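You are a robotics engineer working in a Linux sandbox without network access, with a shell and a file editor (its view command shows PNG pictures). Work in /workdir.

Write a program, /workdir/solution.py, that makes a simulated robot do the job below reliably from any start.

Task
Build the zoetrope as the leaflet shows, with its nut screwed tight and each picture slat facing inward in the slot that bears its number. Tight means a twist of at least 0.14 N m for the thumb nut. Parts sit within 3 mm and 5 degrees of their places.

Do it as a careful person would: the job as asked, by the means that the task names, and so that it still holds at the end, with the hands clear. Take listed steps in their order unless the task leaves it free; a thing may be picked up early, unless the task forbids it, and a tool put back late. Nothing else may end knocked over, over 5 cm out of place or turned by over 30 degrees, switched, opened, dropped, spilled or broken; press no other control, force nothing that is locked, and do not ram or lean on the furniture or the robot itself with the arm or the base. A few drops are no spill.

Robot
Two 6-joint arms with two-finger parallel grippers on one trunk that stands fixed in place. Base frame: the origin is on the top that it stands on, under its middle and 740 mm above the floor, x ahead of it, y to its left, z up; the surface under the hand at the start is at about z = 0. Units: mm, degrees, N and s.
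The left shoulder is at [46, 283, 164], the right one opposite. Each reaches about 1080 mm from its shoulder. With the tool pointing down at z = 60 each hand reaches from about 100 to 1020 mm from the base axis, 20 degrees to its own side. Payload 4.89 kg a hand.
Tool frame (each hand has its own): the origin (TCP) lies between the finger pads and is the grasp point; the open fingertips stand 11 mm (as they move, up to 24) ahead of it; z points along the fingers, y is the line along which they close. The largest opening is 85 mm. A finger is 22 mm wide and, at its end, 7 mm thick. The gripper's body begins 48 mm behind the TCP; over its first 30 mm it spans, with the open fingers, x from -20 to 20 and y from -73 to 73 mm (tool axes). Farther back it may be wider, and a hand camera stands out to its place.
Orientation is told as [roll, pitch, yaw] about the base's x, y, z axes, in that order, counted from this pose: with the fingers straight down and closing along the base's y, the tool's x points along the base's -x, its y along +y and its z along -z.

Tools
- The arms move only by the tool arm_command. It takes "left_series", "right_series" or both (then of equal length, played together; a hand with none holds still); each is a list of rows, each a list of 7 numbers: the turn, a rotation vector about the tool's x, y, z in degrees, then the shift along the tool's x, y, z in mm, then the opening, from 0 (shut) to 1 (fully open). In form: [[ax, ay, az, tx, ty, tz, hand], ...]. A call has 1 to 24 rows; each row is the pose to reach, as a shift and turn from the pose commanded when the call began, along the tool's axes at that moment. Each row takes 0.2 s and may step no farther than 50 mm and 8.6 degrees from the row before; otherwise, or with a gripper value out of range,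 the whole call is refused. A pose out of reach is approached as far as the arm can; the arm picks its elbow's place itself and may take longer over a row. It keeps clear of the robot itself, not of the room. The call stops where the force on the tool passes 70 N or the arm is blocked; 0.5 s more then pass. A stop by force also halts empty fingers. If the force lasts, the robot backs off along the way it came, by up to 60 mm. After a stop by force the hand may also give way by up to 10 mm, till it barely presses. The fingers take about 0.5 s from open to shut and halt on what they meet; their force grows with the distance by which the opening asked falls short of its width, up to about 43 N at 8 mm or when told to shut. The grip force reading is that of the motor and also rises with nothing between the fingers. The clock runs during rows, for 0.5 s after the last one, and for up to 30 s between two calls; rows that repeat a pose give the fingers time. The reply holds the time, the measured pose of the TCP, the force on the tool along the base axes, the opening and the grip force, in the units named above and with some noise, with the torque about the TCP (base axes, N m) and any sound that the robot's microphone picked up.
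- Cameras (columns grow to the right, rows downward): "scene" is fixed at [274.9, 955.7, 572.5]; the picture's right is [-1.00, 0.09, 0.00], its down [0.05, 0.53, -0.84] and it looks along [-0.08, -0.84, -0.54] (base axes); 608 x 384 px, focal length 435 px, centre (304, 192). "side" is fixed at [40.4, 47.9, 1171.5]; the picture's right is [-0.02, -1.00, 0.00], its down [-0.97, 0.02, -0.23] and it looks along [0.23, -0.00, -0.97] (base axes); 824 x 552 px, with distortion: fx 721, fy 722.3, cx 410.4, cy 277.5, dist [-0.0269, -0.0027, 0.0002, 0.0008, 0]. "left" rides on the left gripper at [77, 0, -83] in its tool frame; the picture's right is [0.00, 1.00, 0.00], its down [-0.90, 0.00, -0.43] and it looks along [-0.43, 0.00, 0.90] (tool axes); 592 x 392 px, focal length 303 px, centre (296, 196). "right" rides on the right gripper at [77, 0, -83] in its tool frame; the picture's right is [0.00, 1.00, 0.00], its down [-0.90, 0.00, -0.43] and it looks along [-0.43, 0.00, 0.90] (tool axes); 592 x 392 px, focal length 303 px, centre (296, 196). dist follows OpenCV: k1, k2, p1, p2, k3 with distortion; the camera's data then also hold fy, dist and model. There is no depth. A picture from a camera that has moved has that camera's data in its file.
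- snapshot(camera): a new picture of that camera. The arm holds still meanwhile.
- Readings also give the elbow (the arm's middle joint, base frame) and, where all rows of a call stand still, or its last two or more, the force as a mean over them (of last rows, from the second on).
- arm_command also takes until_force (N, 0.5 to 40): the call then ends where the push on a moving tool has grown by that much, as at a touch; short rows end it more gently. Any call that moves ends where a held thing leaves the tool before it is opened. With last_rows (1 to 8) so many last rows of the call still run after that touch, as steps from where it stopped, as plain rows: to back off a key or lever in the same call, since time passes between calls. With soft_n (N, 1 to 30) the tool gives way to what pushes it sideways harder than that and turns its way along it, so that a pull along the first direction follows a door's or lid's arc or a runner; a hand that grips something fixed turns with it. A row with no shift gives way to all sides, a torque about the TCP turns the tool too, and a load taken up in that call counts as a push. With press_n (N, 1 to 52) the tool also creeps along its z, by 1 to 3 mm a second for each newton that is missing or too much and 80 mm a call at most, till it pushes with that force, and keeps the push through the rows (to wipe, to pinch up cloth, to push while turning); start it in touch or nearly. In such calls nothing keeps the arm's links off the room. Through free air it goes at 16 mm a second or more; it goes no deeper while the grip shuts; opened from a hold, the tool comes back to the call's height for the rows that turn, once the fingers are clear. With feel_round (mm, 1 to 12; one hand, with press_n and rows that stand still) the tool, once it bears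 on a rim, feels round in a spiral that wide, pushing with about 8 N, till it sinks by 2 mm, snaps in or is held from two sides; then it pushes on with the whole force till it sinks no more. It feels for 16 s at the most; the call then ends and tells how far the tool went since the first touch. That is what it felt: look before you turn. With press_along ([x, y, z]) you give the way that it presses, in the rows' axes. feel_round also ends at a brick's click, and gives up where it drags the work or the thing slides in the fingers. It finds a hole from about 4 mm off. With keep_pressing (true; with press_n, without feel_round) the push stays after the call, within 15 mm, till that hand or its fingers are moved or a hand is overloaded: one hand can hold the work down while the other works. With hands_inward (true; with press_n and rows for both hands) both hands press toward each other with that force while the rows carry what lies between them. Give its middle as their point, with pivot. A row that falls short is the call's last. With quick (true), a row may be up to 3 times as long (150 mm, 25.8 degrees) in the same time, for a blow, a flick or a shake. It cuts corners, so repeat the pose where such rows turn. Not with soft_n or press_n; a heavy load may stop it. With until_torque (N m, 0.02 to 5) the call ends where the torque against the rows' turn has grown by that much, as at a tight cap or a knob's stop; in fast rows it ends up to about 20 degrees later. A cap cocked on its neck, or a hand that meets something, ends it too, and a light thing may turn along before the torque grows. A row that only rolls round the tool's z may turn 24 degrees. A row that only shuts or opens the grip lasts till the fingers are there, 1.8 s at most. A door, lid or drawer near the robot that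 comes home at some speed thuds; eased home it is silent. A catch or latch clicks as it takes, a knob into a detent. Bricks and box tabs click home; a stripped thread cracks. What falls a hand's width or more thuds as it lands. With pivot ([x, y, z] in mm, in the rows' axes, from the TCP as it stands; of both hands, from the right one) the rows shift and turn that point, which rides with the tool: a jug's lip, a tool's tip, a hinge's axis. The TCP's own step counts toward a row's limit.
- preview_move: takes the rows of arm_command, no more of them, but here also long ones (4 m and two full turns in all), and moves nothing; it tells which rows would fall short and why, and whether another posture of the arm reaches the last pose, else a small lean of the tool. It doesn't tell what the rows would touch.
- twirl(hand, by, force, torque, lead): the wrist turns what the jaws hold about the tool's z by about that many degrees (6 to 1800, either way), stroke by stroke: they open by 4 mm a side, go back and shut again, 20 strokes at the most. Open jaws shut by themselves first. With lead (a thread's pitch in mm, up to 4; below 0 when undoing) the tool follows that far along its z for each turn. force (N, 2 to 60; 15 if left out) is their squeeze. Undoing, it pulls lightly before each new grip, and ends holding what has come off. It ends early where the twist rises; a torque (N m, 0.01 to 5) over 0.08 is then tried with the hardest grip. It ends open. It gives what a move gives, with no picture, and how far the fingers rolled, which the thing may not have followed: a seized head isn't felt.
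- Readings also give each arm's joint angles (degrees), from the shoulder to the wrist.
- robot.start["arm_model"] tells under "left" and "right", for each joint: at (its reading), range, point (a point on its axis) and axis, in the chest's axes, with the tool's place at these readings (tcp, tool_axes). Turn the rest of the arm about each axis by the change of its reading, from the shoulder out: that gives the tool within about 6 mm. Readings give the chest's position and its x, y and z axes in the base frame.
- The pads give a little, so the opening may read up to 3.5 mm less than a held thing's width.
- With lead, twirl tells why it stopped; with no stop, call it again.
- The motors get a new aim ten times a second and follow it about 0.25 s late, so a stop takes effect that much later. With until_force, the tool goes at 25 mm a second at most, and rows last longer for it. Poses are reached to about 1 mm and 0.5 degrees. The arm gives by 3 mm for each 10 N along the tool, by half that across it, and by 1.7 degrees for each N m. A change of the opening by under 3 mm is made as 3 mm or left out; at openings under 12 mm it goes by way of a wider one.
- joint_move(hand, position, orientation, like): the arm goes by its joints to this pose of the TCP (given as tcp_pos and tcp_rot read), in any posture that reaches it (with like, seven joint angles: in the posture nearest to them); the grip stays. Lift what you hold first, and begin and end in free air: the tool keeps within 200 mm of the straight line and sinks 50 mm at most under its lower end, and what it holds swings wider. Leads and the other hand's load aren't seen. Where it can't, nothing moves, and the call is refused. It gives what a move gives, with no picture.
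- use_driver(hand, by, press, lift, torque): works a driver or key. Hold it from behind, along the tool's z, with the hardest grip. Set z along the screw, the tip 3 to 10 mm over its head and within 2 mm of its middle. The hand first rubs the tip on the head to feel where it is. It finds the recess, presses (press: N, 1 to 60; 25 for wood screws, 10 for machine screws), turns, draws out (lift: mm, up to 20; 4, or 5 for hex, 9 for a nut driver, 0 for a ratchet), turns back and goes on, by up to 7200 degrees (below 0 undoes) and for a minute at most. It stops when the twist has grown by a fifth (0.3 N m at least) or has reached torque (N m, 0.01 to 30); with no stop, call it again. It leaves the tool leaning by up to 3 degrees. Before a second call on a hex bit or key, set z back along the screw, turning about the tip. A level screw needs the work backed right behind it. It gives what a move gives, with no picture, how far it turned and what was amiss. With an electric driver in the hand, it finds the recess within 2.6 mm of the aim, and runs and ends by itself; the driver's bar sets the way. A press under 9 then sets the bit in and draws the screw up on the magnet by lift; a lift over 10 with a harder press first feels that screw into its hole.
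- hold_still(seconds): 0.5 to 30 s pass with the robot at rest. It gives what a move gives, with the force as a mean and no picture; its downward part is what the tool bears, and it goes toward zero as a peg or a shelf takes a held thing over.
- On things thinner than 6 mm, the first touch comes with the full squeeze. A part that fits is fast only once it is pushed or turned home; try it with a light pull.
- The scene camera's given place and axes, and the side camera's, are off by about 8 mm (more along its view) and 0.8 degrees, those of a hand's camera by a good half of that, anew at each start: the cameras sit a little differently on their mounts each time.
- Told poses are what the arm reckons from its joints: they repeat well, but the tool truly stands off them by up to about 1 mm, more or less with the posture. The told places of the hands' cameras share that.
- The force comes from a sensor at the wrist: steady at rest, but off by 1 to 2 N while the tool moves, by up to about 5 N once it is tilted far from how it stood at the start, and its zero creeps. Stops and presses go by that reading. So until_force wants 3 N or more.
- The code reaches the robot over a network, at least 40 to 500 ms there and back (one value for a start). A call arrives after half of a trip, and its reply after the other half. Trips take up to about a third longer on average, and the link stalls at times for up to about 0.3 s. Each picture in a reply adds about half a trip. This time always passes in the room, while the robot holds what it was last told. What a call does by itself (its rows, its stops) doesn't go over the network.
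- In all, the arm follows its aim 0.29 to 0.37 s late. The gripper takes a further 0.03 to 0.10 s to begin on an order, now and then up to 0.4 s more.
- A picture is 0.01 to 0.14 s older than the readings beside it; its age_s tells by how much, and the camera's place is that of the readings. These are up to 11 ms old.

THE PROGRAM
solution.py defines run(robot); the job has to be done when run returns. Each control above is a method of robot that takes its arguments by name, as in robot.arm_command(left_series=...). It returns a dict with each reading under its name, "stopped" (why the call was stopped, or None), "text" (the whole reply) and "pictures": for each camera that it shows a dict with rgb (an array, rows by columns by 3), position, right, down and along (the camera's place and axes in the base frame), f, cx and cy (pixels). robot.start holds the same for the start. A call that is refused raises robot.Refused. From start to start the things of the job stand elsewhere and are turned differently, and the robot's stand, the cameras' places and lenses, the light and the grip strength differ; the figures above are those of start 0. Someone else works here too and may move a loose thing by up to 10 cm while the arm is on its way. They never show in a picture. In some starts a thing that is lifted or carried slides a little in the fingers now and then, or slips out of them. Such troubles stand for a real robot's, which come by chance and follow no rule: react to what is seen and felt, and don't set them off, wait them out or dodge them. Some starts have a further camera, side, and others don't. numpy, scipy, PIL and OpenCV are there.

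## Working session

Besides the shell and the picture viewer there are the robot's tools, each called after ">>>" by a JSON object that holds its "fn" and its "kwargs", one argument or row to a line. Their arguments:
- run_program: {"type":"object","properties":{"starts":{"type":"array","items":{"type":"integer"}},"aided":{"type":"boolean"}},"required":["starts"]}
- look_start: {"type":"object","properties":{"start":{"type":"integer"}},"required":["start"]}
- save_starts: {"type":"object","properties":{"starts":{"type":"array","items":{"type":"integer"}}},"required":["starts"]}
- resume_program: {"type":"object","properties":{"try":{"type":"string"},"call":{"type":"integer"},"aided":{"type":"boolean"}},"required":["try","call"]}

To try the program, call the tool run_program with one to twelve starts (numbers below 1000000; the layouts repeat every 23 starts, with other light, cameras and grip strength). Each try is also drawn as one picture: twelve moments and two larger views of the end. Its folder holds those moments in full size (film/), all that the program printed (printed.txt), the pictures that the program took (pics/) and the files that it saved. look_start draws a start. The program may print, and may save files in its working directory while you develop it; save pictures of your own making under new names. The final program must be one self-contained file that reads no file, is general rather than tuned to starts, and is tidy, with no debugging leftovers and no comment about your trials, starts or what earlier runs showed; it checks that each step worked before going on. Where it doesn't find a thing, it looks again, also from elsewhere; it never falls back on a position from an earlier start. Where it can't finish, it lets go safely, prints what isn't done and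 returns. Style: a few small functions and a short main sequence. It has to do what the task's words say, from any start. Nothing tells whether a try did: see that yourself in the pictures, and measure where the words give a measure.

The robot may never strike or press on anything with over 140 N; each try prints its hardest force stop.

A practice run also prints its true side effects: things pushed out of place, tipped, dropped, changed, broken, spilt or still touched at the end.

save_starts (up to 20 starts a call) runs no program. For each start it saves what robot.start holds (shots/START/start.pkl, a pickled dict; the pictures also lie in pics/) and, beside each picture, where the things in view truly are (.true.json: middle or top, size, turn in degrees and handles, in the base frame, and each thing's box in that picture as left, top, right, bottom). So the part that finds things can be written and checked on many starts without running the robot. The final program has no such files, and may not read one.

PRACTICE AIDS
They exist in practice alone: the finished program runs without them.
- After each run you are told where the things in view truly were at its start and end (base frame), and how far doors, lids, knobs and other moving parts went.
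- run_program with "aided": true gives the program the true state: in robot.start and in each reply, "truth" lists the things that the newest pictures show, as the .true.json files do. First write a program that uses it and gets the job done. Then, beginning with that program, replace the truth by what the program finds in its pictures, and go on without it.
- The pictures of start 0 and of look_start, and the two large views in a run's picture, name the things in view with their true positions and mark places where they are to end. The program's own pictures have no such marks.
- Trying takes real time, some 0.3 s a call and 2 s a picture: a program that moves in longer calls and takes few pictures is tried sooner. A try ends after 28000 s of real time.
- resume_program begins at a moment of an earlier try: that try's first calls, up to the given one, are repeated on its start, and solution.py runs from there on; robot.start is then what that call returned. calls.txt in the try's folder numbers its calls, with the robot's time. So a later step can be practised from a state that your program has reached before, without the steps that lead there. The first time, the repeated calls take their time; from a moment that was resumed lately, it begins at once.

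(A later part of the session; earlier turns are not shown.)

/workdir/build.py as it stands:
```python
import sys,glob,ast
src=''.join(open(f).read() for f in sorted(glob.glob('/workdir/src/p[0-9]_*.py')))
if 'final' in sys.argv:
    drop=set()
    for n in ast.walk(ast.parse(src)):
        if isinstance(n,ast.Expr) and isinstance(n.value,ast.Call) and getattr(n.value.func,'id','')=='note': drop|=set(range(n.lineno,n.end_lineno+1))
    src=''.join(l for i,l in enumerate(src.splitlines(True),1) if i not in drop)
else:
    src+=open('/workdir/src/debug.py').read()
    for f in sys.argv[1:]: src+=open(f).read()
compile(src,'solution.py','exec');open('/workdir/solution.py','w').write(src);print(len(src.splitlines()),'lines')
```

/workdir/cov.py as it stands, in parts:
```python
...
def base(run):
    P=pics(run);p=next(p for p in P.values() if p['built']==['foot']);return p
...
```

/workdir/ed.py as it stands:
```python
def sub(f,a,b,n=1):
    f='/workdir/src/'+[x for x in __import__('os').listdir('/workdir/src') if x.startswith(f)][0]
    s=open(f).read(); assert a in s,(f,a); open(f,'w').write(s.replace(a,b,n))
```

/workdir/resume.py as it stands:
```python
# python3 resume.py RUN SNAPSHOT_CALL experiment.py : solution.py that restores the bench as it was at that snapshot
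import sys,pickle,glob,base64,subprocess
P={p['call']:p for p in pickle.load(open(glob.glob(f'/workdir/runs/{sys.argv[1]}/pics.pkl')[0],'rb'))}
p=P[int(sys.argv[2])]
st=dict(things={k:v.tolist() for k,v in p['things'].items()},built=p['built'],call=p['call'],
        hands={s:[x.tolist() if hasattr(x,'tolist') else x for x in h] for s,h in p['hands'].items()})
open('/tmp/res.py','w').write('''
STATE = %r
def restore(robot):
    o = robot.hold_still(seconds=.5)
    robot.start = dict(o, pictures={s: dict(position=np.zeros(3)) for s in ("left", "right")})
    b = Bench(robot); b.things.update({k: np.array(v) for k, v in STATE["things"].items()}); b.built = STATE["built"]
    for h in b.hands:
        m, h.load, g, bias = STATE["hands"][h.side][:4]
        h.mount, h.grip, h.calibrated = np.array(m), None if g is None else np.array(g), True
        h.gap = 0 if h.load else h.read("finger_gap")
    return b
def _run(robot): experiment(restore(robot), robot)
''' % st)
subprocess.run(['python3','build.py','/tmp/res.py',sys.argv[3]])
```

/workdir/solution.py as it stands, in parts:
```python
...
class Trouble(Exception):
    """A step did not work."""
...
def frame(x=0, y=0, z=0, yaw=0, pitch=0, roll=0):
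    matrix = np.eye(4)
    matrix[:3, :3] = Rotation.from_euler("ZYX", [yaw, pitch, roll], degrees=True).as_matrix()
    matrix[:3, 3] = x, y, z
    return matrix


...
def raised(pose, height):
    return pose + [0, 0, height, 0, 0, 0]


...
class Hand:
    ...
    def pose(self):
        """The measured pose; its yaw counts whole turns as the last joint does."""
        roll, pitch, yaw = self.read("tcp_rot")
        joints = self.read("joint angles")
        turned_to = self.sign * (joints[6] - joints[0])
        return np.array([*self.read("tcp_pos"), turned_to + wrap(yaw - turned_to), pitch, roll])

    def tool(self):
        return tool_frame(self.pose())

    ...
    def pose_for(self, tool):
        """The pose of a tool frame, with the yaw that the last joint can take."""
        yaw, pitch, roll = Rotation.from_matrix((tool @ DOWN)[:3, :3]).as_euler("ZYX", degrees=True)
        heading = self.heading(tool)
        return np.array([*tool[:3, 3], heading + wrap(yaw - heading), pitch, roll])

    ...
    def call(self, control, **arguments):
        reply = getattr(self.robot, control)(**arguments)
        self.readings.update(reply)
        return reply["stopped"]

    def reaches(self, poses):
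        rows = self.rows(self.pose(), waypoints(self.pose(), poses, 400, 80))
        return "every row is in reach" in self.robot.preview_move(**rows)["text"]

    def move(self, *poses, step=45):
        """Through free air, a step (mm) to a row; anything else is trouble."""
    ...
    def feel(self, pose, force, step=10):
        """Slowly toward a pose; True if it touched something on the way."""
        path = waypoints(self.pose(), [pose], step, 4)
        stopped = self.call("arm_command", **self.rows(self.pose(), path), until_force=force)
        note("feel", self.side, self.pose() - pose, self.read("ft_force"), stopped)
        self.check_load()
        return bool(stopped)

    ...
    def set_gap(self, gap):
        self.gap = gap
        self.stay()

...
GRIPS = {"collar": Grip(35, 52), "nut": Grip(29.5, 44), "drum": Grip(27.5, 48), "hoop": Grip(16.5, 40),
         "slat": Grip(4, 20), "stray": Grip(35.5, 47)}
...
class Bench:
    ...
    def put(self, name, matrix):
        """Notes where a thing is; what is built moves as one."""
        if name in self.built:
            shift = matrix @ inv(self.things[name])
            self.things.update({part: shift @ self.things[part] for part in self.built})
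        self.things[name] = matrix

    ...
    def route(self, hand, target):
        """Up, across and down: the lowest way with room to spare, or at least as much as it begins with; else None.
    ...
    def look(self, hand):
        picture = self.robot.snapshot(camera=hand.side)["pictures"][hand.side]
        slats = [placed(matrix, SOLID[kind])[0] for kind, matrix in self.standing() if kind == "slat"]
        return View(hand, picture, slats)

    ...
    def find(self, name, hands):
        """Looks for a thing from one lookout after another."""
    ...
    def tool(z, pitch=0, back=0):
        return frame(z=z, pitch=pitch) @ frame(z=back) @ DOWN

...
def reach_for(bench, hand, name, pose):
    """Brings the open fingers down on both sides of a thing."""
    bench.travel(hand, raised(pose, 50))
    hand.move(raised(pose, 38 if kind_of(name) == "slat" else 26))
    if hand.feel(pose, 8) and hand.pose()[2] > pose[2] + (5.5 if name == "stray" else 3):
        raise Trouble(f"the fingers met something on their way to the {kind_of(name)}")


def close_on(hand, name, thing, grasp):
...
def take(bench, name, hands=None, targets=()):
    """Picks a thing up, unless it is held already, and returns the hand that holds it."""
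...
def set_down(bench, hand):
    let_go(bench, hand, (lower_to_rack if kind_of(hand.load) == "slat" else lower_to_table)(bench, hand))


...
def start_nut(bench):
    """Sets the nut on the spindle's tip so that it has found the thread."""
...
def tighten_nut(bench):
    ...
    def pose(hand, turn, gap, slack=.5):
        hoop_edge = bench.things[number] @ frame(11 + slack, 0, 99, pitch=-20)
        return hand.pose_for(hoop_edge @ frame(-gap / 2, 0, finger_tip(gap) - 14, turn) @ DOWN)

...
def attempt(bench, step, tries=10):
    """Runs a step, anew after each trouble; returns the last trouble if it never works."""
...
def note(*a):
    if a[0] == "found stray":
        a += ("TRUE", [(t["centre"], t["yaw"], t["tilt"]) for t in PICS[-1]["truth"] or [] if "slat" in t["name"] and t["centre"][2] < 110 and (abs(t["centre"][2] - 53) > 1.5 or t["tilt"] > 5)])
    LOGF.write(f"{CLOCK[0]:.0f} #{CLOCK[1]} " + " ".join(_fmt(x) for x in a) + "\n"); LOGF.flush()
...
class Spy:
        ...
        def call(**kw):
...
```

```bash
cd /workdir; export OMP_NUM_THREADS=1; cp -r src src_v60; python3 - <<'E'
from ed import sub
sub('p5','''            first, last = raised(poses[0], 100), raised(poses[-1], 100)
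            if self.route(hand, first) and hand.reaches([first, *poses, last]):''','''            way = self.route(hand, poses[0])
            if way and hand.reaches([*way, raised(poses[0], 100), *poses[1:], raised(poses[-1], 100)]):''')
sub('p6','''               for place in [frame(x, wanted + y, 0, yaw + turn) @ lie]]
''','''               for place in [frame(x, wanted + y, 0, yaw + turn) @ lie] if norm(place[:2, 3] - hand.base[:2]) > 310]
''')
sub('p6','''    if bench.slips.pop("nut", None) is not None:
        bench.find("nut", [bench.right, bench.left])
    for _ in range(3):
        hand = take(bench, "nut", [hand for hand in (bench.right, bench.left) if not hand.load])
        if hand is bench.right and abs(hand.grip[2, 2]) > .995:
            return hand
        set_down(bench, hand)
''','''    if "nut" in bench.slips:
        bench.find("nut", [bench.right, bench.left])
    for _ in range(3):
        hand = take(bench, "nut", [hand for hand in (bench.right, bench.left) if not hand.load])
        fell = bench.slips.pop("nut", None) is not None  # then it may have lain aslant on something
        if hand is bench.right and abs(hand.grip[2, 2]) > .995 and not fell:
            return hand
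        set_down(bench, hand)
''')
sub('p6','''def tighten_nut(bench):
    hand = bench.right
    start = hand.pose_for(bench.things["nut"] @ inv(hand.grip))
    if hand.pose()[2] > start[2] + 5:
        hand.set_gap(GRIPS["nut"].opening)
        reach_for(bench, hand, "nut", start)
    for _ in range(7):
        stopped = hand.call("twirl", hand=hand.side, by=720, lead=1.25, force=20, torque=.2)
        note("twirl", hand.pose() - start, stopped)
        if "torque asked for" in str(stopped) and abs(hand.readings["fingers rolled"]) < 20:
            hand.set_gap(GRIPS["nut"].opening)
            return hand.move(raised(hand.pose(), 50))
    raise Trouble("the nut doesn't get tight")
''','''def take_nut_off(bench, hand):
    hand.call("twirl", hand=hand.side, by=-720, lead=-1.25, force=20)
    close_on(hand, "nut", hand.tool() @ hand.grip, inv(hand.grip))
    if hand.feel(raised(hand.pose(), 25), 10, step=2):
        hand.load, hand.gap = None, GRIPS["nut"].opening
        raise Trouble("the nut sticks on the spindle")
    bench.built.remove("nut")
    set_down(bench, hand)


def mount_nut(bench):
    hand = bench.right
    if "nut" not in bench.built:
        start_nut(bench)
    start = hand.pose_for(bench.things["nut"] @ inv(hand.grip))
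    hand.gap = GRIPS["nut"].opening  # twirling ends with open fingers
    if hand.pose()[2] > start[2] + 5:
        reach_for(bench, hand, "nut", start)
    for done in range(7):
        stopped = hand.call("twirl", hand=hand.side, by=720, lead=1.25, force=20, torque=.2)
        note("twirl", hand.pose() - start, stopped)
        if "torque asked for" in str(stopped) and abs(hand.readings["fingers rolled"]) < 20:
            hand.set_gap(GRIPS["nut"].opening)
            return hand.move(raised(hand.pose(), 50))
        if done >= 2 and not stopped and hand.pose()[2] > start[2] - 3.5:
            take_nut_off(bench, hand)
            raise Trouble("the nut turns without going down")
    raise Trouble("the nut doesn't get tight")
''')
sub('p7','''         ("starting the nut", start_nut), ("tightening the nut", tighten_nut), ("tuning the cameras", tune_cameras),''','''         ("the nut", mount_nut), ("tuning the cameras", tune_cameras),''')
E
cat > exp4.py <<'E'
def experiment(bench, robot):
    bench.built.append("nut"); bench.right.load = None
    bench.put("nut", bench.right.tool() @ bench.right.grip) if False else bench.things.__setitem__("nut", bench.right.tool() @ bench.right.grip)
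    print(attempt(bench, mount_nut, 4))
    bench.look(bench.right)
E
python3 resume.py 060_start234 159 exp4.py; grep -n "def take_nut_off" solution.py
```

```text
1614 lines
1319:def take_nut_off(bench, hand):
```

>>> {"fn": "resume_program", "kwargs": {
  "try": "060_start234",
  "call": 162,
  "aided": true
}}

```text
start 234: the program ran to its end; ended at 617 s after 22 calls; force stops 0; side effects: none; picture: runs/063_start234/film.png
truly, at the start (base frame, mm): zoetrope foot middle [342.0, 132.0, 50.0], turned -81.0 degrees; steel collar middle [164.0, 91.0, 7.0], turned -91.0 degrees; slotted drum middle [258.0, 490.0, 13.0], turned -96.0 degrees; picture slat middle [315.0, -46.0, 53.0], turned -90.0 degrees; picture slat middle [220.0, 266.0, 53.0], turned -90.0 degrees; picture slat middle [410.0, 266.0, 53.0], turned -90.0 degrees; picture slat middle [220.0, -46.0, 53.0], turned -90.0 degrees; picture slat middle [315.0, 266.0, 53.0], turned -90.0 degrees; picture slat middle [410.0, -46.0, 53.0], turned -90.0 degrees; picture slat middle [220.0, 330.0, 53.0], turned -90.0 degrees; picture slat middle [315.0, -110.0, 53.0], turned -90.0 degrees; picture slat middle [410.0, -110.0, 53.0], turned -90.0 degrees; picture slat middle [315.0, 330.0, 53.0], turned -90.0 degrees; picture slat middle [220.0, -110.0, 53.0], turned -90.0 degrees; picture slat middle [410.0, 330.0, 53.0], turned -90.0 degrees; red hoop middle [353.0, -303.0, 10.0], turned -102.0 degrees
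truly, at the end (base frame, mm): zoetrope foot middle [341.0, 131.0, 50.0], turned -81.0 degrees; steel collar middle [341.0, 131.0, 57.0], turned -90.0 degrees; slotted drum middle [341.0, 131.0, 77.0], turned -111.0 degrees; picture slat middle [315.0, -46.0, 53.0], turned -90.0 degrees; picture slat middle [220.0, 266.0, 53.0], turned -90.0 degrees; picture slat middle [410.0, 266.0, 53.0], turned -90.0 degrees; picture slat middle [220.0, -46.0, 53.0], turned -90.0 degrees; picture slat middle [315.0, 266.0, 53.0], turned -90.0 degrees; picture slat middle [410.0, -46.0, 53.0], turned -90.0 degrees; picture slat middle [220.0, 330.0, 53.0], turned -90.0 degrees; picture slat middle [315.0, -110.0, 53.0], turned -90.0 degrees; picture slat middle [410.0, -110.0, 53.0], turned -90.0 degrees; picture slat middle [315.0, 330.0, 53.0], turned -90.0 degrees; picture slat middle [220.0, -110.0, 53.0], turned -90.0 degrees; picture slat middle [410.0, 330.0, 53.0], turned -90.0 degrees; red hoop middle [353.0, -303.0, 10.0], turned -102.0 degrees
None
```

```bash
cd /workdir; cut -c1-220 runs/063_start234/log.txt
```

```text
267 #2 reply twirl [fingers rolled: 720.0 strokes: 6]
267 #2 twirl [0.90 0.70 -0.30 0.60 0.40 -0.10] None
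320 #3 reply twirl [fingers rolled: 720.0 strokes: 6]
320 #3 twirl [1.70 0.50 1.00 0.30 0.30 -0.00] None
373 #4 reply twirl [fingers rolled: 720.0 strokes: 6]
373 #4 twirl [0.90 0.60 0.80 0.40 0.40 -0.30] None
428 #5 reply twirl [fingers rolled: -720.0 strokes: 5]
430 #6 closed nut 28.9 34.7 [-0.10 0.10 0.50]
431 #7 feel right [0.00 -0.10 -24.9 0.00 0.00 0.00] [-0.30 0.00 -0.30] stopped in row 4 (right hand): the force on the tool changed by as much as was asked; the commanded pose now lies on the row's line, as far along as 
431 #9 TROUBLE Trouble('the nut sticks on the spindle') [0 0]
434 #10 feel right [0.20 0.50 0.20 0.00 0.00 0.00] [-0.20 0.70 0.10] None
444 #15 feel right [-0.20 -0.40 0.10 -0.10 0.10 0.10] [-0.30 0.60 0.10] None
497 #16 reply twirl [fingers rolled: 720.0 strokes: 6]
497 #16 twirl [0.60 -0.00 -2.60 0.60 0.50 0.80] None
551 #17 reply twirl [fingers rolled: 720.0 strokes: 6]
551 #17 twirl [1.00 -0.30 -5.70 1.10 0.40 1.30] None
601 #18 reply twirl [fingers rolled: 503.0 strokes: 6 stopped: the twist at the wrist rose to the torque asked for]
601 #18 twirl [0.20 -0.40 -7.70 82.6 -1.60 0.60] the twist at the wrist rose to the torque asked for
614 #19 reply twirl [fingers rolled: 0.0 strokes: 2 stopped: the twist at the wrist rose to the torque asked for]
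614 #19 twirl [0.10 -0.50 -7.60 81.0 -1.60 0.30] the twist at the wrist rose to the torque asked for
617 #22 END cpu 0.44
```

```bash
cd /workdir; export OMP_NUM_THREADS=1; python3 - <<'E'
from ed import sub
sub('p6','''def take_nut_off(bench, hand):
''','''def take_nut_off(bench, hand):
    """For a nut that has slid down past the thread's start. On its way up it may still catch the thread."""
''')
E
python3 build.py; grep -c "RNG" solution.py
```

```text
1598 lines
0
```

>>> {"fn": "run_program", "kwargs": {
  "starts": [209,210,211,212,213,214,215,216,217,218],
  "aided": false
}}

```text
start 209: the program ran to its end; ended at 1119 s after 715 calls; force stops 0; side effects: none; picture: runs/064_start209/film.png
truly, at the start (base frame, mm): zoetrope foot middle [358.0, 108.0, 50.0], turned -90.0 degrees; steel collar middle [205.0, 120.0, 7.0], turned -103.0 degrees; slotted drum middle [275.0, 488.0, 13.0], turned -104.0 degrees; picture slat middle [315.0, -46.0, 53.0], turned -90.0 degrees; picture slat middle [220.0, 266.0, 53.0], turned -90.0 degrees; picture slat middle [410.0, 266.0, 53.0], turned -90.0 degrees; picture slat middle [220.0, -46.0, 53.0], turned -90.0 degrees; picture slat middle [315.0, 266.0, 53.0], turned -90.0 degrees; picture slat middle [410.0, -46.0, 53.0], turned -90.0 degrees; picture slat middle [220.0, 330.0, 53.0], turned -90.0 degrees; picture slat middle [315.0, -110.0, 53.0], turned -90.0 degrees; picture slat middle [410.0, -110.0, 53.0], turned -90.0 degrees; picture slat middle [315.0, 330.0, 53.0], turned -90.0 degrees; picture slat middle [220.0, -110.0, 53.0], turned -90.0 degrees; picture slat middle [410.0, 330.0, 53.0], turned -90.0 degrees; red hoop middle [231.0, -279.0, 10.0], turned -88.0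 degrees
truly, at the end (base frame, mm): zoetrope foot middle [358.0, 108.0, 50.0], turned -90.0 degrees; steel collar middle [359.0, 108.0, 57.0], turned -103.0 degrees; slotted drum middle [358.0, 108.0, 77.0], turned -107.0 degrees; picture slat middle [439.0, 83.0, 118.0], turned -107.0 degrees; picture slat middle [416.0, 45.0, 118.0], turned -137.0 degrees; picture slat middle [377.0, 24.0, 118.0], turned -167.0 degrees; picture slat middle [332.0, 26.0, 118.0], turned 163.0 degrees; picture slat middle [295.0, 50.0, 118.0], turned 133.0 degrees; picture slat middle [274.0, 90.0, 118.0], turned 103.0 degrees; picture slat middle [276.0, 134.0, 118.0], turned 73.0 degrees; picture slat middle [300.0, 172.0, 118.0], turned 43.0 degrees; picture slat middle [339.0, 192.0, 118.0], turned 13.0 degrees; picture slat middle [384.0, 190.0, 118.0], turned -17.0 degrees; picture slat middle [422.0, 166.0, 118.0], turned -47.0 degrees; picture slat middle [442.0, 127.0, 118.0], turned -77.0 degrees; red hoop middle [357.0, 108.0, 159.0], turned -88.0 degrees

start 210: the program ran to its end; ended at 1261 s after 778 calls; force stops 0; side effects: none; picture: runs/064_start210/film.png
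truly, at the start (base frame, mm): zoetrope foot middle [322.0, 113.0, 50.0], turned -85.0 degrees; steel collar middle [191.0, 178.0, 7.0], turned -70.0 degrees; slotted drum middle [275.0, 469.0, 13.0], turned -88.0 degrees; picture slat middle [315.0, -46.0, 53.0], turned -90.0 degrees; picture slat middle [220.0, 266.0, 53.0], turned -90.0 degrees; picture slat middle [410.0, 266.0, 53.0], turned -90.0 degrees; picture slat middle [220.0, -46.0, 53.0], turned -90.0 degrees; picture slat middle [315.0, 266.0, 53.0], turned -90.0 degrees; picture slat middle [410.0, -46.0, 53.0], turned -90.0 degrees; picture slat middle [220.0, 330.0, 53.0], turned -90.0 degrees; picture slat middle [315.0, -110.0, 53.0], turned -90.0 degrees; picture slat middle [410.0, -110.0, 53.0], turned -90.0 degrees; picture slat middle [315.0, 330.0, 53.0], turned -90.0 degrees; picture slat middle [220.0, -110.0, 53.0], turned -90.0 degrees; picture slat middle [410.0, 330.0, 53.0], turned -90.0 degrees; red hoop middle [203.0, -257.0, 10.0], turned -89.0 degrees
truly, at the end (base frame, mm): zoetrope foot middle [321.0, 112.0, 50.0], turned -85.0 degrees; steel collar middle [321.0, 112.0, 57.0], turned -70.0 degrees; slotted drum middle [321.0, 112.0, 77.0], turned -89.0 degrees; picture slat middle [407.0, 114.0, 118.0], turned -89.0 degrees; picture slat middle [397.0, 71.0, 118.0], turned -119.0 degrees; picture slat middle [366.0, 39.0, 118.0], turned -149.0 degrees; picture slat middle [323.0, 25.0, 118.0], turned -179.0 degrees; picture slat middle [281.0, 36.0, 118.0], turned 151.0 degrees; picture slat middle [248.0, 67.0, 118.0], turned 121.0 degrees; picture slat middle [235.0, 110.0, 118.0], turned 91.0 degrees; picture slat middle [246.0, 153.0, 118.0], turned 61.0 degrees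; picture slat middle [276.0, 185.0, 118.0], turned 31.0 degrees; picture slat middle [319.0, 198.0, 118.0], turned 1.0 degrees; picture slat middle [362.0, 187.0, 118.0], turned -28.0 degrees; picture slat middle [394.0, 157.0, 118.0], turned -59.0 degrees; red hoop middle [322.0, 113.0, 159.0], turned -90.0 degrees

start 211: the program ran to its end; ended at 1235 s after 668 calls; force stops 0; side effects: none; picture: runs/064_start211/film.png
truly, at the start (base frame, mm): zoetrope foot middle [342.0, 132.0, 50.0], turned -81.0 degrees; steel collar middle [164.0, 91.0, 7.0], turned -91.0 degrees; slotted drum middle [258.0, 490.0, 13.0], turned -96.0 degrees; picture slat middle [315.0, -46.0, 53.0], turned -90.0 degrees; picture slat middle [220.0, 266.0, 53.0], turned -90.0 degrees; picture slat middle [410.0, 266.0, 53.0], turned -90.0 degrees; picture slat middle [220.0, -46.0, 53.0], turned -90.0 degrees; picture slat middle [315.0, 266.0, 53.0], turned -90.0 degrees; picture slat middle [410.0, -46.0, 53.0], turned -90.0 degrees; picture slat middle [220.0, 330.0, 53.0], turned -90.0 degrees; picture slat middle [315.0, -110.0, 53.0], turned -90.0 degrees; picture slat middle [410.0, -110.0, 53.0], turned -90.0 degrees; picture slat middle [315.0, 330.0, 53.0], turned -90.0 degrees; picture slat middle [220.0, -110.0, 53.0], turned -90.0 degrees; picture slat middle [410.0, 330.0, 53.0], turned -90.0 degrees; red hoop middle [353.0, -303.0, 10.0], turned -102.0 degrees
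truly, at the end (base frame, mm): zoetrope foot middle [342.0, 131.0, 50.0], turned -81.0 degrees; steel collar middle [342.0, 131.0, 57.0], turned -91.0 degrees; slotted drum middle [342.0, 131.0, 77.0], turned -106.0 degrees; picture slat middle [425.0, 107.0, 118.0], turned -106.0 degrees; picture slat middle [401.0, 69.0, 118.0], turned -136.0 degrees; picture slat middle [362.0, 48.0, 118.0], turned -166.0 degrees; picture slat middle [318.0, 49.0, 118.0], turned 164.0 degrees; picture slat middle [280.0, 73.0, 118.0], turned 134.0 degrees; picture slat middle [259.0, 111.0, 118.0], turned 104.0 degrees; picture slat middle [260.0, 156.0, 118.0], turned 74.0 degrees; picture slat middle [284.0, 193.0, 118.0], turned 44.0 degrees; picture slat middle [322.0, 215.0, 118.0], turned 14.0 degrees; picture slat middle [366.0, 214.0, 118.0], turned -17.0 degrees; picture slat middle [404.0, 191.0, 118.0], turned -46.0 degrees; picture slat middle [425.0, 151.0, 118.0], turned -76.0 degrees; red hoop middle [342.0, 131.0, 159.0], turned -102.0 degrees

start 212: the program ran to its end; ended at 298 s after 206 calls; force stops 0; side effects: none; picture: runs/064_start212/film.png
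truly, at the start (base frame, mm): zoetrope foot middle [331.0, 78.0, 50.0], turned -99.0 degrees; steel collar middle [140.0, 112.0, 7.0], turned -86.0 degrees; slotted drum middle [421.0, 515.0, 13.0], turned -94.0 degrees; picture slat middle [315.0, -46.0, 53.0], turned -90.0 degrees; picture slat middle [220.0, 266.0, 53.0], turned -90.0 degrees; picture slat middle [410.0, 266.0, 53.0], turned -90.0 degrees; picture slat middle [220.0, -46.0, 53.0], turned -90.0 degrees; picture slat middle [315.0, 266.0, 53.0], turned -90.0 degrees; picture slat middle [410.0, -46.0, 53.0], turned -90.0 degrees; picture slat middle [220.0, 330.0, 53.0], turned -90.0 degrees; picture slat middle [315.0, -110.0, 53.0], turned -90.0 degrees; picture slat middle [410.0, -110.0, 53.0], turned -90.0 degrees; picture slat middle [315.0, 330.0, 53.0], turned -90.0 degrees; picture slat middle [220.0, -110.0, 53.0], turned -90.0 degrees; picture slat middle [410.0, 330.0, 53.0], turned -90.0 degrees; red hoop middle [237.0, -264.0, 10.0], turned -101.0 degrees
truly, at the end (base frame, mm): zoetrope foot middle [407.0, 93.0, 50.0], turned -100.0 degrees; steel collar middle [407.0, 92.0, 57.0], turned -89.0 degrees; slotted drum middle [200.0, 120.0, 13.0], turned -89.0 degrees; picture slat middle [315.0, -46.0, 53.0], turned -90.0 degrees; picture slat middle [220.0, 266.0, 53.0], turned -90.0 degrees; picture slat middle [410.0, 266.0, 53.0], turned -90.0 degrees; picture slat middle [220.0, -46.0, 53.0], turned -90.0 degrees; picture slat middle [315.0, 266.0, 53.0], turned -90.0 degrees; picture slat middle [410.0, -46.0, 53.0], turned -90.0 degrees; picture slat middle [220.0, 330.0, 53.0], turned -90.0 degrees; picture slat middle [315.0, -110.0, 53.0], turned -90.0 degrees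; picture slat middle [410.0, -110.0, 53.0], turned -90.0 degrees; picture slat middle [315.0, 330.0, 53.0], turned -90.0 degrees; picture slat middle [220.0, -110.0, 53.0], turned -90.0 degrees; picture slat middle [410.0, 330.0, 53.0], turned -90.0 degrees; red hoop middle [237.0, -264.0, 10.0], turned -101.0 degrees
Stopped because there is no way to put the drum on. Not done: the drum, the nut, tuning the cameras, slat 10, slat 11, slat 12, slat 1, slat 2, slat 3, slat 4, slat 5, slat 6, slat 7, slat 8, slat 9, the hoop, standing the slats upright

start 213: the program ran to its end; ended at 1135 s after 473 calls; force stops 0; side effects: none; picture: runs/064_start213/film.png
truly, at the start (base frame, mm): zoetrope foot middle [296.0, 66.0, 50.0], turned -72.0 degrees; steel collar middle [128.0, 89.0, 7.0], turned -79.0 degrees; slotted drum middle [276.0, 429.0, 13.0], turned -94.0 degrees; picture slat middle [265.0, -96.0, 53.0], turned -90.0 degrees; picture slat middle [170.0, 216.0, 53.0], turned -90.0 degrees; picture slat middle [360.0, 216.0, 53.0], turned -90.0 degrees; picture slat middle [170.0, -96.0, 53.0], turned -90.0 degrees; picture slat middle [265.0, 216.0, 53.0], turned -90.0 degrees; picture slat middle [360.0, -96.0, 53.0], turned -90.0 degrees; picture slat middle [170.0, 280.0, 53.0], turned -90.0 degrees; picture slat middle [265.0, -160.0, 53.0], turned -90.0 degrees; picture slat middle [360.0, -160.0, 53.0], turned -90.0 degrees; picture slat middle [265.0, 280.0, 53.0], turned -90.0 degrees; picture slat middle [170.0, -160.0, 53.0], turned -90.0 degrees; picture slat middle [360.0, 280.0, 53.0], turned -90.0 degrees; red hoop middle [317.0, -342.0, 10.0], turned -125.0 degrees
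truly, at the end (base frame, mm): zoetrope foot middle [296.0, 66.0, 50.0], turned -72.0 degrees; slotted drum middle [296.0, 66.0, 77.0], turned -89.0 degrees; picture slat middle [265.0, -96.0, 53.0], turned -90.0 degrees; picture slat middle [170.0, 216.0, 53.0], turned -90.0 degrees; picture slat middle [360.0, 216.0, 53.0], turned -90.0 degrees; picture slat middle [170.0, -96.0, 53.0], turned -90.0 degrees; picture slat middle [265.0, 216.0, 53.0], turned -90.0 degrees; picture slat middle [360.0, -96.0, 53.0], turned -90.0 degrees; picture slat middle [170.0, 280.0, 53.0], turned -90.0 degrees; picture slat middle [265.0, -160.0, 53.0], turned -90.0 degrees; picture slat middle [360.0, -160.0, 53.0], turned -90.0 degrees; picture slat middle [265.0, 280.0, 53.0], turned -90.0 degrees; picture slat middle [170.0, -160.0, 53.0], turned -90.0 degrees; picture slat middle [360.0, 280.0, 53.0], turned -90.0 degrees; red hoop middle [317.0, -342.0, 10.0], turned -125.0 degrees; thumb nut middle [420.0, -450.0, 10.0], turned 75.0 degrees
Stopped because the nut misses the spindle. Not done: the nut, tuning the cameras, slat 10, slat 11, slat 12, slat 1, slat 2, slat 3, slat 4, slat 5, slat 6, slat 7, slat 8, slat 9, the hoop, standing the slats upright

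start 214: the program ran to its end; ended at 1374 s after 852 calls; force stops 0; side effects: none; picture: runs/064_start214/film.png
truly, at the start (base frame, mm): zoetrope foot middle [337.0, 130.0, 50.0], turned -104.0 degrees; steel collar middle [165.0, 145.0, 7.0], turned -56.0 degrees; slotted drum middle [260.0, 462.0, 13.0], turned -90.0 degrees; picture slat middle [315.0, -46.0, 53.0], turned -90.0 degrees; picture slat middle [220.0, 266.0, 53.0], turned -90.0 degrees; picture slat middle [410.0, 266.0, 53.0], turned -90.0 degrees; picture slat middle [220.0, -46.0, 53.0], turned -90.0 degrees; picture slat middle [315.0, 266.0, 53.0], turned -90.0 degrees; picture slat middle [410.0, -46.0, 53.0], turned -90.0 degrees; picture slat middle [220.0, 330.0, 53.0], turned -90.0 degrees; picture slat middle [315.0, -110.0, 53.0], turned -90.0 degrees; picture slat middle [410.0, -110.0, 53.0], turned -90.0 degrees; picture slat middle [315.0, 330.0, 53.0], turned -90.0 degrees; picture slat middle [220.0, -110.0, 53.0], turned -90.0 degrees; picture slat middle [410.0, 330.0, 53.0], turned -90.0 degrees; red hoop middle [373.0, -289.0, 10.0], turned -125.0 degrees
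truly, at the end (base frame, mm): zoetrope foot middle [336.0, 130.0, 50.0], turned -104.0 degrees; steel collar middle [336.0, 130.0, 57.0], turned -58.0 degrees; slotted drum middle [336.0, 130.0, 77.0], turned -91.0 degrees; picture slat middle [422.0, 129.0, 118.0], turned -91.0 degrees; picture slat middle [410.0, 86.0, 118.0], turned -122.0 degrees; picture slat middle [379.0, 54.0, 118.0], turned -151.0 degrees; picture slat middle [335.0, 43.0, 118.0], turned 179.0 degrees; picture slat middle [293.0, 56.0, 118.0], turned 149.0 degrees; picture slat middle [261.0, 87.0, 118.0], turned 119.0 degrees; picture slat middle [251.0, 131.0, 118.0], turned 89.0 degrees; picture slat middle [262.0, 173.0, 118.0], turned 59.0 degrees; picture slat middle [295.0, 204.0, 118.0], turned 29.0 degrees; picture slat middle [337.0, 215.0, 118.0], turned -1.0 degrees; picture slat middle [380.0, 203.0, 118.0], turned -31.0 degrees; picture slat middle [411.0, 171.0, 118.0], turned -61.0 degrees; red hoop middle [337.0, 130.0, 159.0], turned -79.0 degrees

start 215: the program ran to its end; ended at 1154 s after 770 calls; force stops 0; side effects: none; picture: runs/064_start215/film.png
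truly, at the start (base frame, mm): zoetrope foot middle [354.0, 140.0, 50.0], turned -103.0 degrees; steel collar middle [183.0, 82.0, 7.0], turned -92.0 degrees; slotted drum middle [275.0, 514.0, 13.0], turned -106.0 degrees; picture slat middle [315.0, -46.0, 53.0], turned -90.0 degrees; picture slat middle [220.0, 266.0, 53.0], turned -90.0 degrees; picture slat middle [410.0, 266.0, 53.0], turned -90.0 degrees; picture slat middle [220.0, -46.0, 53.0], turned -90.0 degrees; picture slat middle [315.0, 266.0, 53.0], turned -90.0 degrees; picture slat middle [410.0, -46.0, 53.0], turned -90.0 degrees; picture slat middle [220.0, 330.0, 53.0], turned -90.0 degrees; picture slat middle [315.0, -110.0, 53.0], turned -90.0 degrees; picture slat middle [410.0, -110.0, 53.0], turned -90.0 degrees; picture slat middle [315.0, 330.0, 53.0], turned -90.0 degrees; picture slat middle [220.0, -110.0, 53.0], turned -90.0 degrees; picture slat middle [410.0, 330.0, 53.0], turned -90.0 degrees; red hoop middle [318.0, -291.0, 10.0], turned -101.0 degrees
truly, at the end (base frame, mm): zoetrope foot middle [353.0, 139.0, 50.0], turned -103.0 degrees; steel collar middle [354.0, 139.0, 57.0], turned -91.0 degrees; slotted drum middle [354.0, 139.0, 77.0], turned -105.0 degrees; picture slat middle [434.0, 117.0, 117.0], turned -105.0 degrees; picture slat middle [413.0, 79.0, 118.0], turned -135.0 degrees; picture slat middle [375.0, 56.0, 118.0], turned -165.0 degrees; picture slat middle [331.0, 56.0, 118.0], turned 165.0 degrees; picture slat middle [293.0, 79.0, 118.0], turned 135.0 degrees; picture slat middle [271.0, 118.0, 118.0], turned 105.0 degrees; picture slat middle [271.0, 162.0, 118.0], turned 75.0 degrees; picture slat middle [293.0, 200.0, 118.0], turned 45.0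 degrees; picture slat middle [332.0, 222.0, 118.0], turned 15.0 degrees; picture slat middle [377.0, 222.0, 118.0], turned -15.0 degrees; picture slat middle [415.0, 200.0, 118.0], turned -45.0 degrees; picture slat middle [437.0, 161.0, 118.0], turned -75.0 degrees; red hoop middle [354.0, 139.0, 159.0], turned -100.0 degrees
Stopped because the right arm fell short of its aim. Not done: standing the slats upright
The hands could not be cleared.

start 216: the program ran to its end; ended at 1298 s after 842 calls; force stops 0; side effects: none; picture: runs/064_start216/film.png
truly, at the start (base frame, mm): zoetrope foot middle [306.0, 37.0, 50.0], turned -110.0 degrees; steel collar middle [132.0, 89.0, 7.0], turned -62.0 degrees; slotted drum middle [287.0, 459.0, 13.0], turned -110.0 degrees; picture slat middle [265.0, -96.0, 53.0], turned -90.0 degrees; picture slat middle [170.0, 216.0, 53.0], turned -90.0 degrees; picture slat middle [360.0, 216.0, 53.0], turned -90.0 degrees; picture slat middle [170.0, -96.0, 53.0], turned -90.0 degrees; picture slat middle [265.0, 216.0, 53.0], turned -90.0 degrees; picture slat middle [360.0, -96.0, 53.0], turned -90.0 degrees; picture slat middle [170.0, 280.0, 53.0], turned -90.0 degrees; picture slat middle [265.0, -160.0, 53.0], turned -90.0 degrees; picture slat middle [360.0, -160.0, 53.0], turned -90.0 degrees; picture slat middle [265.0, 280.0, 53.0], turned -90.0 degrees; picture slat middle [170.0, -160.0, 53.0], turned -90.0 degrees; picture slat middle [360.0, 280.0, 53.0], turned -90.0 degrees; red hoop middle [276.0, -360.0, 10.0], turned -113.0 degrees
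truly, at the end (base frame, mm): zoetrope foot middle [305.0, 36.0, 50.0], turned -110.0 degrees; steel collar middle [305.0, 36.0, 57.0], turned -61.0 degrees; slotted drum middle [305.0, 36.0, 77.0], turned -107.0 degrees; picture slat middle [387.0, 11.0, 118.0], turned -107.0 degrees; picture slat middle [364.0, -27.0, 118.0], turned -137.0 degrees; picture slat middle [324.0, -48.0, 118.0], turned -168.0 degrees; picture slat middle [280.0, -46.0, 118.0], turned 162.0 degrees; picture slat middle [243.0, -22.0, 118.0], turned 133.0 degrees; picture slat middle [221.0, 17.0, 118.0], turned 103.0 degrees; picture slat middle [223.0, 62.0, 118.0], turned 73.0 degrees; picture slat middle [247.0, 99.0, 118.0], turned 43.0 degrees; picture slat middle [287.0, 119.0, 118.0], turned 13.0 degrees; picture slat middle [331.0, 118.0, 118.0], turned -17.0 degrees; picture slat middle [368.0, 94.0, 118.0], turned -47.0 degrees; picture slat middle [389.0, 55.0, 118.0], turned -77.0 degrees; red hoop middle [306.0, 37.0, 159.0], turned -113.0 degrees

start 217: the program ran to its end; ended at 1140 s after 742 calls; force stops 0; side effects: none; picture: runs/064_start217/film.png
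truly, at the start (base frame, mm): zoetrope foot middle [338.0, 120.0, 50.0], turned -103.0 degrees; steel collar middle [185.0, 156.0, 7.0], turned -115.0 degrees; slotted drum middle [242.0, 505.0, 13.0], turned -98.0 degrees; picture slat middle [315.0, -46.0, 53.0], turned -90.0 degrees; picture slat middle [220.0, 266.0, 53.0], turned -90.0 degrees; picture slat middle [410.0, 266.0, 53.0], turned -90.0 degrees; picture slat middle [220.0, -46.0, 53.0], turned -90.0 degrees; picture slat middle [315.0, 266.0, 53.0], turned -90.0 degrees; picture slat middle [410.0, -46.0, 53.0], turned -90.0 degrees; picture slat middle [220.0, 330.0, 53.0], turned -90.0 degrees; picture slat middle [315.0, -110.0, 53.0], turned -90.0 degrees; picture slat middle [410.0, -110.0, 53.0], turned -90.0 degrees; picture slat middle [315.0, 330.0, 53.0], turned -90.0 degrees; picture slat middle [220.0, -110.0, 53.0], turned -90.0 degrees; picture slat middle [410.0, 330.0, 53.0], turned -90.0 degrees; red hoop middle [348.0, -289.0, 10.0], turned -94.0 degrees
truly, at the end (base frame, mm): zoetrope foot middle [338.0, 119.0, 50.0], turned -103.0 degrees; steel collar middle [338.0, 119.0, 57.0], turned -118.0 degrees; slotted drum middle [338.0, 119.0, 77.0], turned -90.0 degrees; picture slat middle [424.0, 119.0, 118.0], turned -90.0 degrees; picture slat middle [412.0, 76.0, 118.0], turned -120.0 degrees; picture slat middle [380.0, 44.0, 118.0], turned -151.0 degrees; picture slat middle [337.0, 34.0, 118.0], turned 180.0 degrees; picture slat middle [294.0, 45.0, 118.0], turned 150.0 degrees; picture slat middle [263.0, 77.0, 118.0], turned 120.0 degrees; picture slat middle [252.0, 120.0, 118.0], turned 90.0 degrees; picture slat middle [264.0, 162.0, 118.0], turned 60.0 degrees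; picture slat middle [295.0, 194.0, 118.0], turned 29.0 degrees; picture slat middle [339.0, 205.0, 118.0], turned 0.0 degrees; picture slat middle [382.0, 194.0, 118.0], turned -30.0 degrees; picture slat middle [413.0, 162.0, 118.0], turned -60.0 degrees; red hoop middle [338.0, 120.0, 159.0], turned -95.0 degrees

start 218: the program ran to its end; ended at 935 s after 650 calls; force stops 0; side effects: none; picture: runs/064_start218/film.png
truly, at the start (base frame, mm): zoetrope foot middle [362.0, 127.0, 50.0], turned -114.0 degrees; steel collar middle [166.0, 101.0, 7.0], turned -119.0 degrees; slotted drum middle [363.0, 516.0, 13.0], turned -78.0 degrees; picture slat middle [315.0, -46.0, 53.0], turned -90.0 degrees; picture slat middle [220.0, 266.0, 53.0], turned -90.0 degrees; picture slat middle [410.0, 266.0, 53.0], turned -90.0 degrees; picture slat middle [220.0, -46.0, 53.0], turned -90.0 degrees; picture slat middle [315.0, 266.0, 53.0], turned -90.0 degrees; picture slat middle [410.0, -46.0, 53.0], turned -90.0 degrees; picture slat middle [220.0, 330.0, 53.0], turned -90.0 degrees; picture slat middle [315.0, -110.0, 53.0], turned -90.0 degrees; picture slat middle [410.0, -110.0, 53.0], turned -90.0 degrees; picture slat middle [315.0, 330.0, 53.0], turned -90.0 degrees; picture slat middle [220.0, -110.0, 53.0], turned -90.0 degrees; picture slat middle [410.0, 330.0, 53.0], turned -90.0 degrees; red hoop middle [234.0, -305.0, 10.0], turned -98.0 degrees
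truly, at the end (base frame, mm): zoetrope foot middle [361.0, 126.0, 50.0], turned -114.0 degrees; slotted drum middle [361.0, 126.0, 77.0], turned -74.0 degrees; picture slat middle [443.0, 149.0, 118.0], turned -74.0 degrees; picture slat middle [445.0, 104.0, 118.0], turned -104.0 degrees; picture slat middle [422.0, 66.0, 118.0], turned -134.0 degrees; picture slat middle [384.0, 43.0, 118.0], turned -164.0 degrees; picture slat middle [340.0, 42.0, 118.0], turned 166.0 degrees; picture slat middle [301.0, 65.0, 118.0], turned 136.0 degrees; picture slat middle [278.0, 103.0, 118.0], turned 106.0 degrees; picture slat middle [279.0, 147.0, 118.0], turned 76.0 degrees; picture slat middle [300.0, 185.0, 118.0], turned 46.0 degrees; picture slat middle [338.0, 208.0, 118.0], turned 16.0 degrees; picture slat middle [383.0, 209.0, 118.0], turned -14.0 degrees; picture slat middle [421.0, 187.0, 118.0], turned -44.0 degrees; red hoop middle [361.0, 125.0, 159.0], turned -98.0 degrees; thumb nut middle [361.0, 126.0, 100.0], turned 23.0 degrees
Stopped because the right arm fell short of its aim. Not done: standing the slats upright
The hands could not be cleared.
```

```bash
cd /workdir; for s in 215 218; do echo == $s; sed -n '/STEP standing/,$p' runs/064_start$s/log.txt | cut -c1-230 | head -34; done
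```

```text
== 215
1125 #710 STEP standing the slats upright
1127 #713 TROUBLE Trouble('the right arm fell short of its aim') [0 0]
1128 #716 TROUBLE Trouble('the right arm fell short of its aim') [0 0]
1130 #719 TROUBLE Trouble('the right arm fell short of its aim') [0 0]
1131 #722 TROUBLE Trouble('the right arm fell short of its aim') [0 0]
1132 #725 TROUBLE Trouble('the right arm fell short of its aim') [0 0]
1134 #728 TROUBLE Trouble('the right arm fell short of its aim') [0 0]
1135 #731 TROUBLE Trouble('the right arm fell short of its aim') [0 0]
1137 #734 TROUBLE Trouble('the right arm fell short of its aim') [0 0]
1138 #737 TROUBLE Trouble('the right arm fell short of its aim') [0 0]
1139 #740 TROUBLE Trouble('the right arm fell short of its aim') [0 0]
1141 #743 TROUBLE Trouble('the right arm fell short of its aim') [0 0]
1142 #746 TROUBLE Trouble('the right arm fell short of its aim') [0 0]
1144 #749 TROUBLE Trouble('the right arm fell short of its aim') [0 0]
1145 #752 TROUBLE Trouble('the right arm fell short of its aim') [0 0]
1147 #755 TROUBLE Trouble('the right arm fell short of its aim') [0 0]
1148 #758 TROUBLE Trouble('the right arm fell short of its aim') [0 0]
1149 #761 TROUBLE Trouble('the right arm fell short of its aim') [0 0]
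1151 #764 TROUBLE Trouble('the right arm fell short of its aim') [0 0]
1152 #767 TROUBLE Trouble('the right arm fell short of its aim') [0 0]
1154 #770 TROUBLE Trouble('the right arm fell short of its aim') [0 0]
1154 #770 END cpu 19.3
== 218
913 #590 STEP standing the slats upright
914 #593 TROUBLE Trouble('the right arm fell short of its aim') [0 0]
916 #596 TROUBLE Trouble('the right arm fell short of its aim') [0 0]
917 #599 TROUBLE Trouble('the right arm fell short of its aim') [0 0]
918 #602 TROUBLE Trouble('the right arm fell short of its aim') [0 0]
919 #605 TROUBLE Trouble('the right arm fell short of its aim') [0 0]
920 #608 TROUBLE Trouble('the right arm fell short of its aim') [0 0]
921 #611 TROUBLE Trouble('the right arm fell short of its aim') [0 0]
922 #614 TROUBLE Trouble('the right arm fell short of its aim') [0 0]
923 #617 TROUBLE Trouble('the right arm fell short of its aim') [0 0]
924 #620 TROUBLE Trouble('the right arm fell short of its aim') [0 0]
925 #623 TROUBLE Trouble('the right arm fell short of its aim') [0 0]
926 #626 TROUBLE Trouble('the right arm fell short of its aim') [0 0]
928 #629 TROUBLE Trouble('the right arm fell short of its aim') [0 0]
929 #632 TROUBLE Trouble('the right arm fell short of its aim') [0 0]
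930 #635 TROUBLE Trouble('the right arm fell short of its aim') [0 0]
931 #638 TROUBLE Trouble('the right arm fell short of its aim') [0 0]
932 #641 TROUBLE Trouble('the right arm fell short of its aim') [0 0]
933 #644 TROUBLE Trouble('the right arm fell short of its aim') [0 0]
934 #647 TROUBLE Trouble('the right arm fell short of its aim') [0 0]
935 #650 TROUBLE Trouble('the right arm fell short of its aim') [0 0]
935 #650 END cpu 14.8
```

```bash
cd /workdir; echo == 212; sed -n '/STEP the collar/,$p' runs/064_start212/log.txt | cut -c1-200 | head -40; echo == 213;  sed -n '/STEP the drum/,$p' runs/064_start213/log.txt | grep -v "feel\|pic \|get a view" | cut -c1-200 | head -50
```

```text
== 212
98 #67 STEP the collar
103 #70 chose take the collar left [138.0 113.7 24.5 -45.0 0.00 0.00] cost 0.47 room 27.2
103 #71 chose get a view left [138.0 113.7 114.5 -45.0 0.00 0.00] cost 0 room 42.6
110 #74 measure collar left <[139.8 112.4 0.00 0.00 0.00 0.00]> support 0.85 moved 2.20
116 #78 feel left [0.14 -0.46 -0.10 0.00 0.30 0.00] [0.40 0.70 -0.20] None
116 #78 before closing [139.9 111.9 24.4 -45.0 0.30 0.00] [0.40 0.70 -0.20]
118 #79 closed collar 35.2 31.5 [0.20 0.70 0.20]
118 #80 pic closed
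120 #82 pic lifted
120 #83 chose put the collar on left [406.4 91.9 74.4 -45.0 0.00 0.00] cost 0.85 room 38.4
126 #87 measure foot left <[406.7 92.5 0.00 0.00 0.00 0.00]> support 0.71 moved 0.64
132 #89 feel left [0.00 0.38 0.40 0.00 0.10 -0.10] [0.30 0.90 0.40] None
132 #89 lower collar [0 0] short 0.40
133 #90 feel left [-0.10 -0.10 3.70 -0.00 0.00 0.00] [0.10 0.60 1.20] stopped in row 1 (left hand): the force on the tool changed by as much as was asked; the commanded pose now lies on the row's line
133 #91 measure foot left <[406.6 92.5 0.00 0.00 0.00 0.00]> support 0.75 moved 0.10
137 #93 STEP the drum
143 #96 chose take the nut right [180.0 -0.32 24.5 90.0 0.00 0.00] cost 26.3 room 3.97
143 #97 chose get a view right [180.0 -0.32 114.5 90.0 0.00 0.00] cost 0 room 17.5
149 #100 measure nut right <[182.4 -0.48 0.00 0.00 0.00 0.00]> support 0.59 moved 2.38
157 #105 feel right [0.13 0.28 0.00 -0.10 0.00 0.00] [0.00 0.40 0.40] None
157 #105 before closing [182.5 -0.20 24.5 89.9 0.00 0.00] [0.00 0.40 0.40]
159 #106 closed nut 30.0 31.7 [0.20 0.10 0.20]
159 #107 pic closed
161 #109 pic lifted
168 #112 chose get a view left [406.6 92.5 150.0 0.00 0.00 0.00] cost 0 room 36.4
174 #115 measure foot left <[406.9 92.5 0.00 0.00 0.00 0.00]> support 0.89 moved 0.28
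174 #116 chose take the drum left [425.8 519.7 33.0 0.00 35.0 0.00] cost 4.20 room 17.1
174 #117 chose get a view left [425.8 519.7 123.0 0.00 35.0 0.00] cost 0 room 17.1
180 #120 measure drum left <[420.7 514.6 0.00 -3.65 0.00 0.00]> support 1.00 moved 5.12
187 #124 feel left [0.13 -0.14 -0.20 -0.05 -0.20 0.20] [1.00 1.10 1.30] None
187 #124 before closing [426.7 514.1 32.8 -3.70 34.8 0.20] [1.00 1.10 1.30]
189 #125 closed drum 27.9 31.8 [1.00 0.70 1.50]
189 #126 pic closed
191 #128 pic lifted
191 #130 TROUBLE Trouble('there is no way to put the drum on') [0 0]
195 #131 feel left [0.30 -0.10 0.40 0.00 0.00 0.00] [0.20 0.60 -2.30] None
200 #134 chose get a view right [406.9 92.5 150.0 0.00 0.00 0.00] cost 0 room 25.4
205 #137 measure foot right <[406.5 92.0 0.00 0.00 0.00 0.00]> support 0.76 moved 0.62
205 #139 TROUBLE Trouble('there is no way to put the drum on') [0 0]
210 #140 feel right [-0.10 0.00 0.00 0.00 0.00 0.00] [0.10 0.50 -0.90] None
== 213
110 #91 STEP the drum
113 #92 reply arm_command [head pan, tilt: [6.4, 65.9]]
116 #93 reply arm_command [head pan, tilt: [6.4, 65.9]]
116 #94 chose take the nut right [128.1 -28.6 27.0 165.0 -15.0 0.00] cost 77.2 room 3.78
121 #96 reply arm_command [head pan, tilt: [6.4, 65.9]]
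122 #97 reply arm_command [head pan, tilt: [6.4, 65.9]]
124 #98 reply arm_command [head pan, tilt: [6.4, 65.9]]
124 #99 measure nut right <[122.9 -16.3 0.00 0.00 0.00 0.00]> support 0.44 moved 11.2
124 #100 chose take the nut right [127.1 -17.5 27.0 165.0 -15.0 0.00] cost 62.2 room 8.74
127 #102 reply arm_command [head pan, tilt: [6.4, 65.9]]
127 #103 measure nut right <[122.8 -16.6 0.00 0.00 0.00 0.00]> support 0.59 moved 0.24
128 #104 reply arm_command [head pan, tilt: [6.4, 65.9]]
129 #105 reply arm_command [head pan, tilt: [6.4, 65.9]]
130 #106 reply arm_command [head pan, tilt: [6.4, 65.9]]
132 #107 reply arm_command [head pan, tilt: [6.4, 65.9]]
132 #107 before closing [127.3 -17.5 26.5 164.7 -15.1 -0.20] [0.90 -0.30 -0.70]
134 #108 reply arm_command [head pan, tilt: [6.4, 65.9]]
134 #108 closed nut 29.1 20.2 [1.30 0.30 -0.90]
135 #110 reply arm_command [head pan, tilt: [6.4, 65.9]]
135 #112 chose put it down right [200.0 -25.7 26.6 -90.1 -15.0 0.00] cost 21.6 room 13.2
138 #113 reply arm_command [head pan, tilt: [6.4, 65.9]]
143 #114 reply arm_command [head pan, tilt: [6.4, 65.9]]
146 #115 reply arm_command [head pan, tilt: [6.4, 65.9]]
147 #116 reply arm_command [head pan, tilt: [6.4, 65.9]]
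149 #117 reply arm_command [head pan, tilt: [6.4, 65.9]]
151 #118 reply arm_command [head pan, tilt: [6.4, 65.9]]
152 #119 reply arm_command [head pan, tilt: [6.4, 65.9]]
152 #120 chose take the nut right [200.0 -30.0 24.5 89.9 0.00 0.00] cost 2.96 room 11.8
154 #122 reply arm_command [head pan, tilt: [6.4, 65.9]]
159 #123 reply arm_command [head pan, tilt: [6.4, 65.9]]
160 #124 reply arm_command [head pan, tilt: [6.4, 65.9]]
161 #125 reply arm_command [head pan, tilt: [6.4, 65.9]]
161 #126 measure nut right <[199.7 -31.0 0.00 104.9 0.00 0.00]> support 0.62 moved 1.03
162 #127 reply arm_command [head pan, tilt: [6.4, 65.9]]
164 #128 reply arm_command [head pan, tilt: [6.4, 65.9]]
165 #129 reply arm_command [head pan, tilt: [6.4, 65.9]]
165 #129 before closing [199.4 -31.2 24.5 90.1 0.10 0.10] [-0.20 -0.10 0.80]
167 #130 reply arm_command [head pan, tilt: [6.4, 65.9]]
167 #130 closed nut 28.8 20.6 [0.30 0.10 0.40]
169 #132 reply arm_command [head pan, tilt: [6.4, 65.9] stopped in row 2 (right hand): the held thing left the tool; the commanded pose is now the measured one]
169 #134 TROUBLE Trouble('the nut slipped out of the fingers') [0 0]
172 #135 reply arm_command [head pan, tilt: [6.4, 65.9]]
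174 #137 reply arm_command [head pan, tilt: [6.4, 65.9]]
178 #138 reply arm_command [head pan, tilt: [6.4, 65.9]]
178 #139 spot nut right <[156.0 -53.4 0.00 0.00 0.00 0.00]> 0.99
178 #140 chose take the nut right [156.0 -53.4 24.5 -45.0 0.00 0.00] cost 35.2 room 2.50
181 #142 reply arm_command [head pan, tilt: [6.4, 65.9]]
183 #143 reply arm_command [head pan, tilt: [6.4, 65.9]]
183 #144 measure nut right <[154.9 -53.2 0.00 0.00 0.00 0.00]> support 0.72 moved 1.16
184 #145 reply arm_command [head pan, tilt: [6.4, 65.9]]
```

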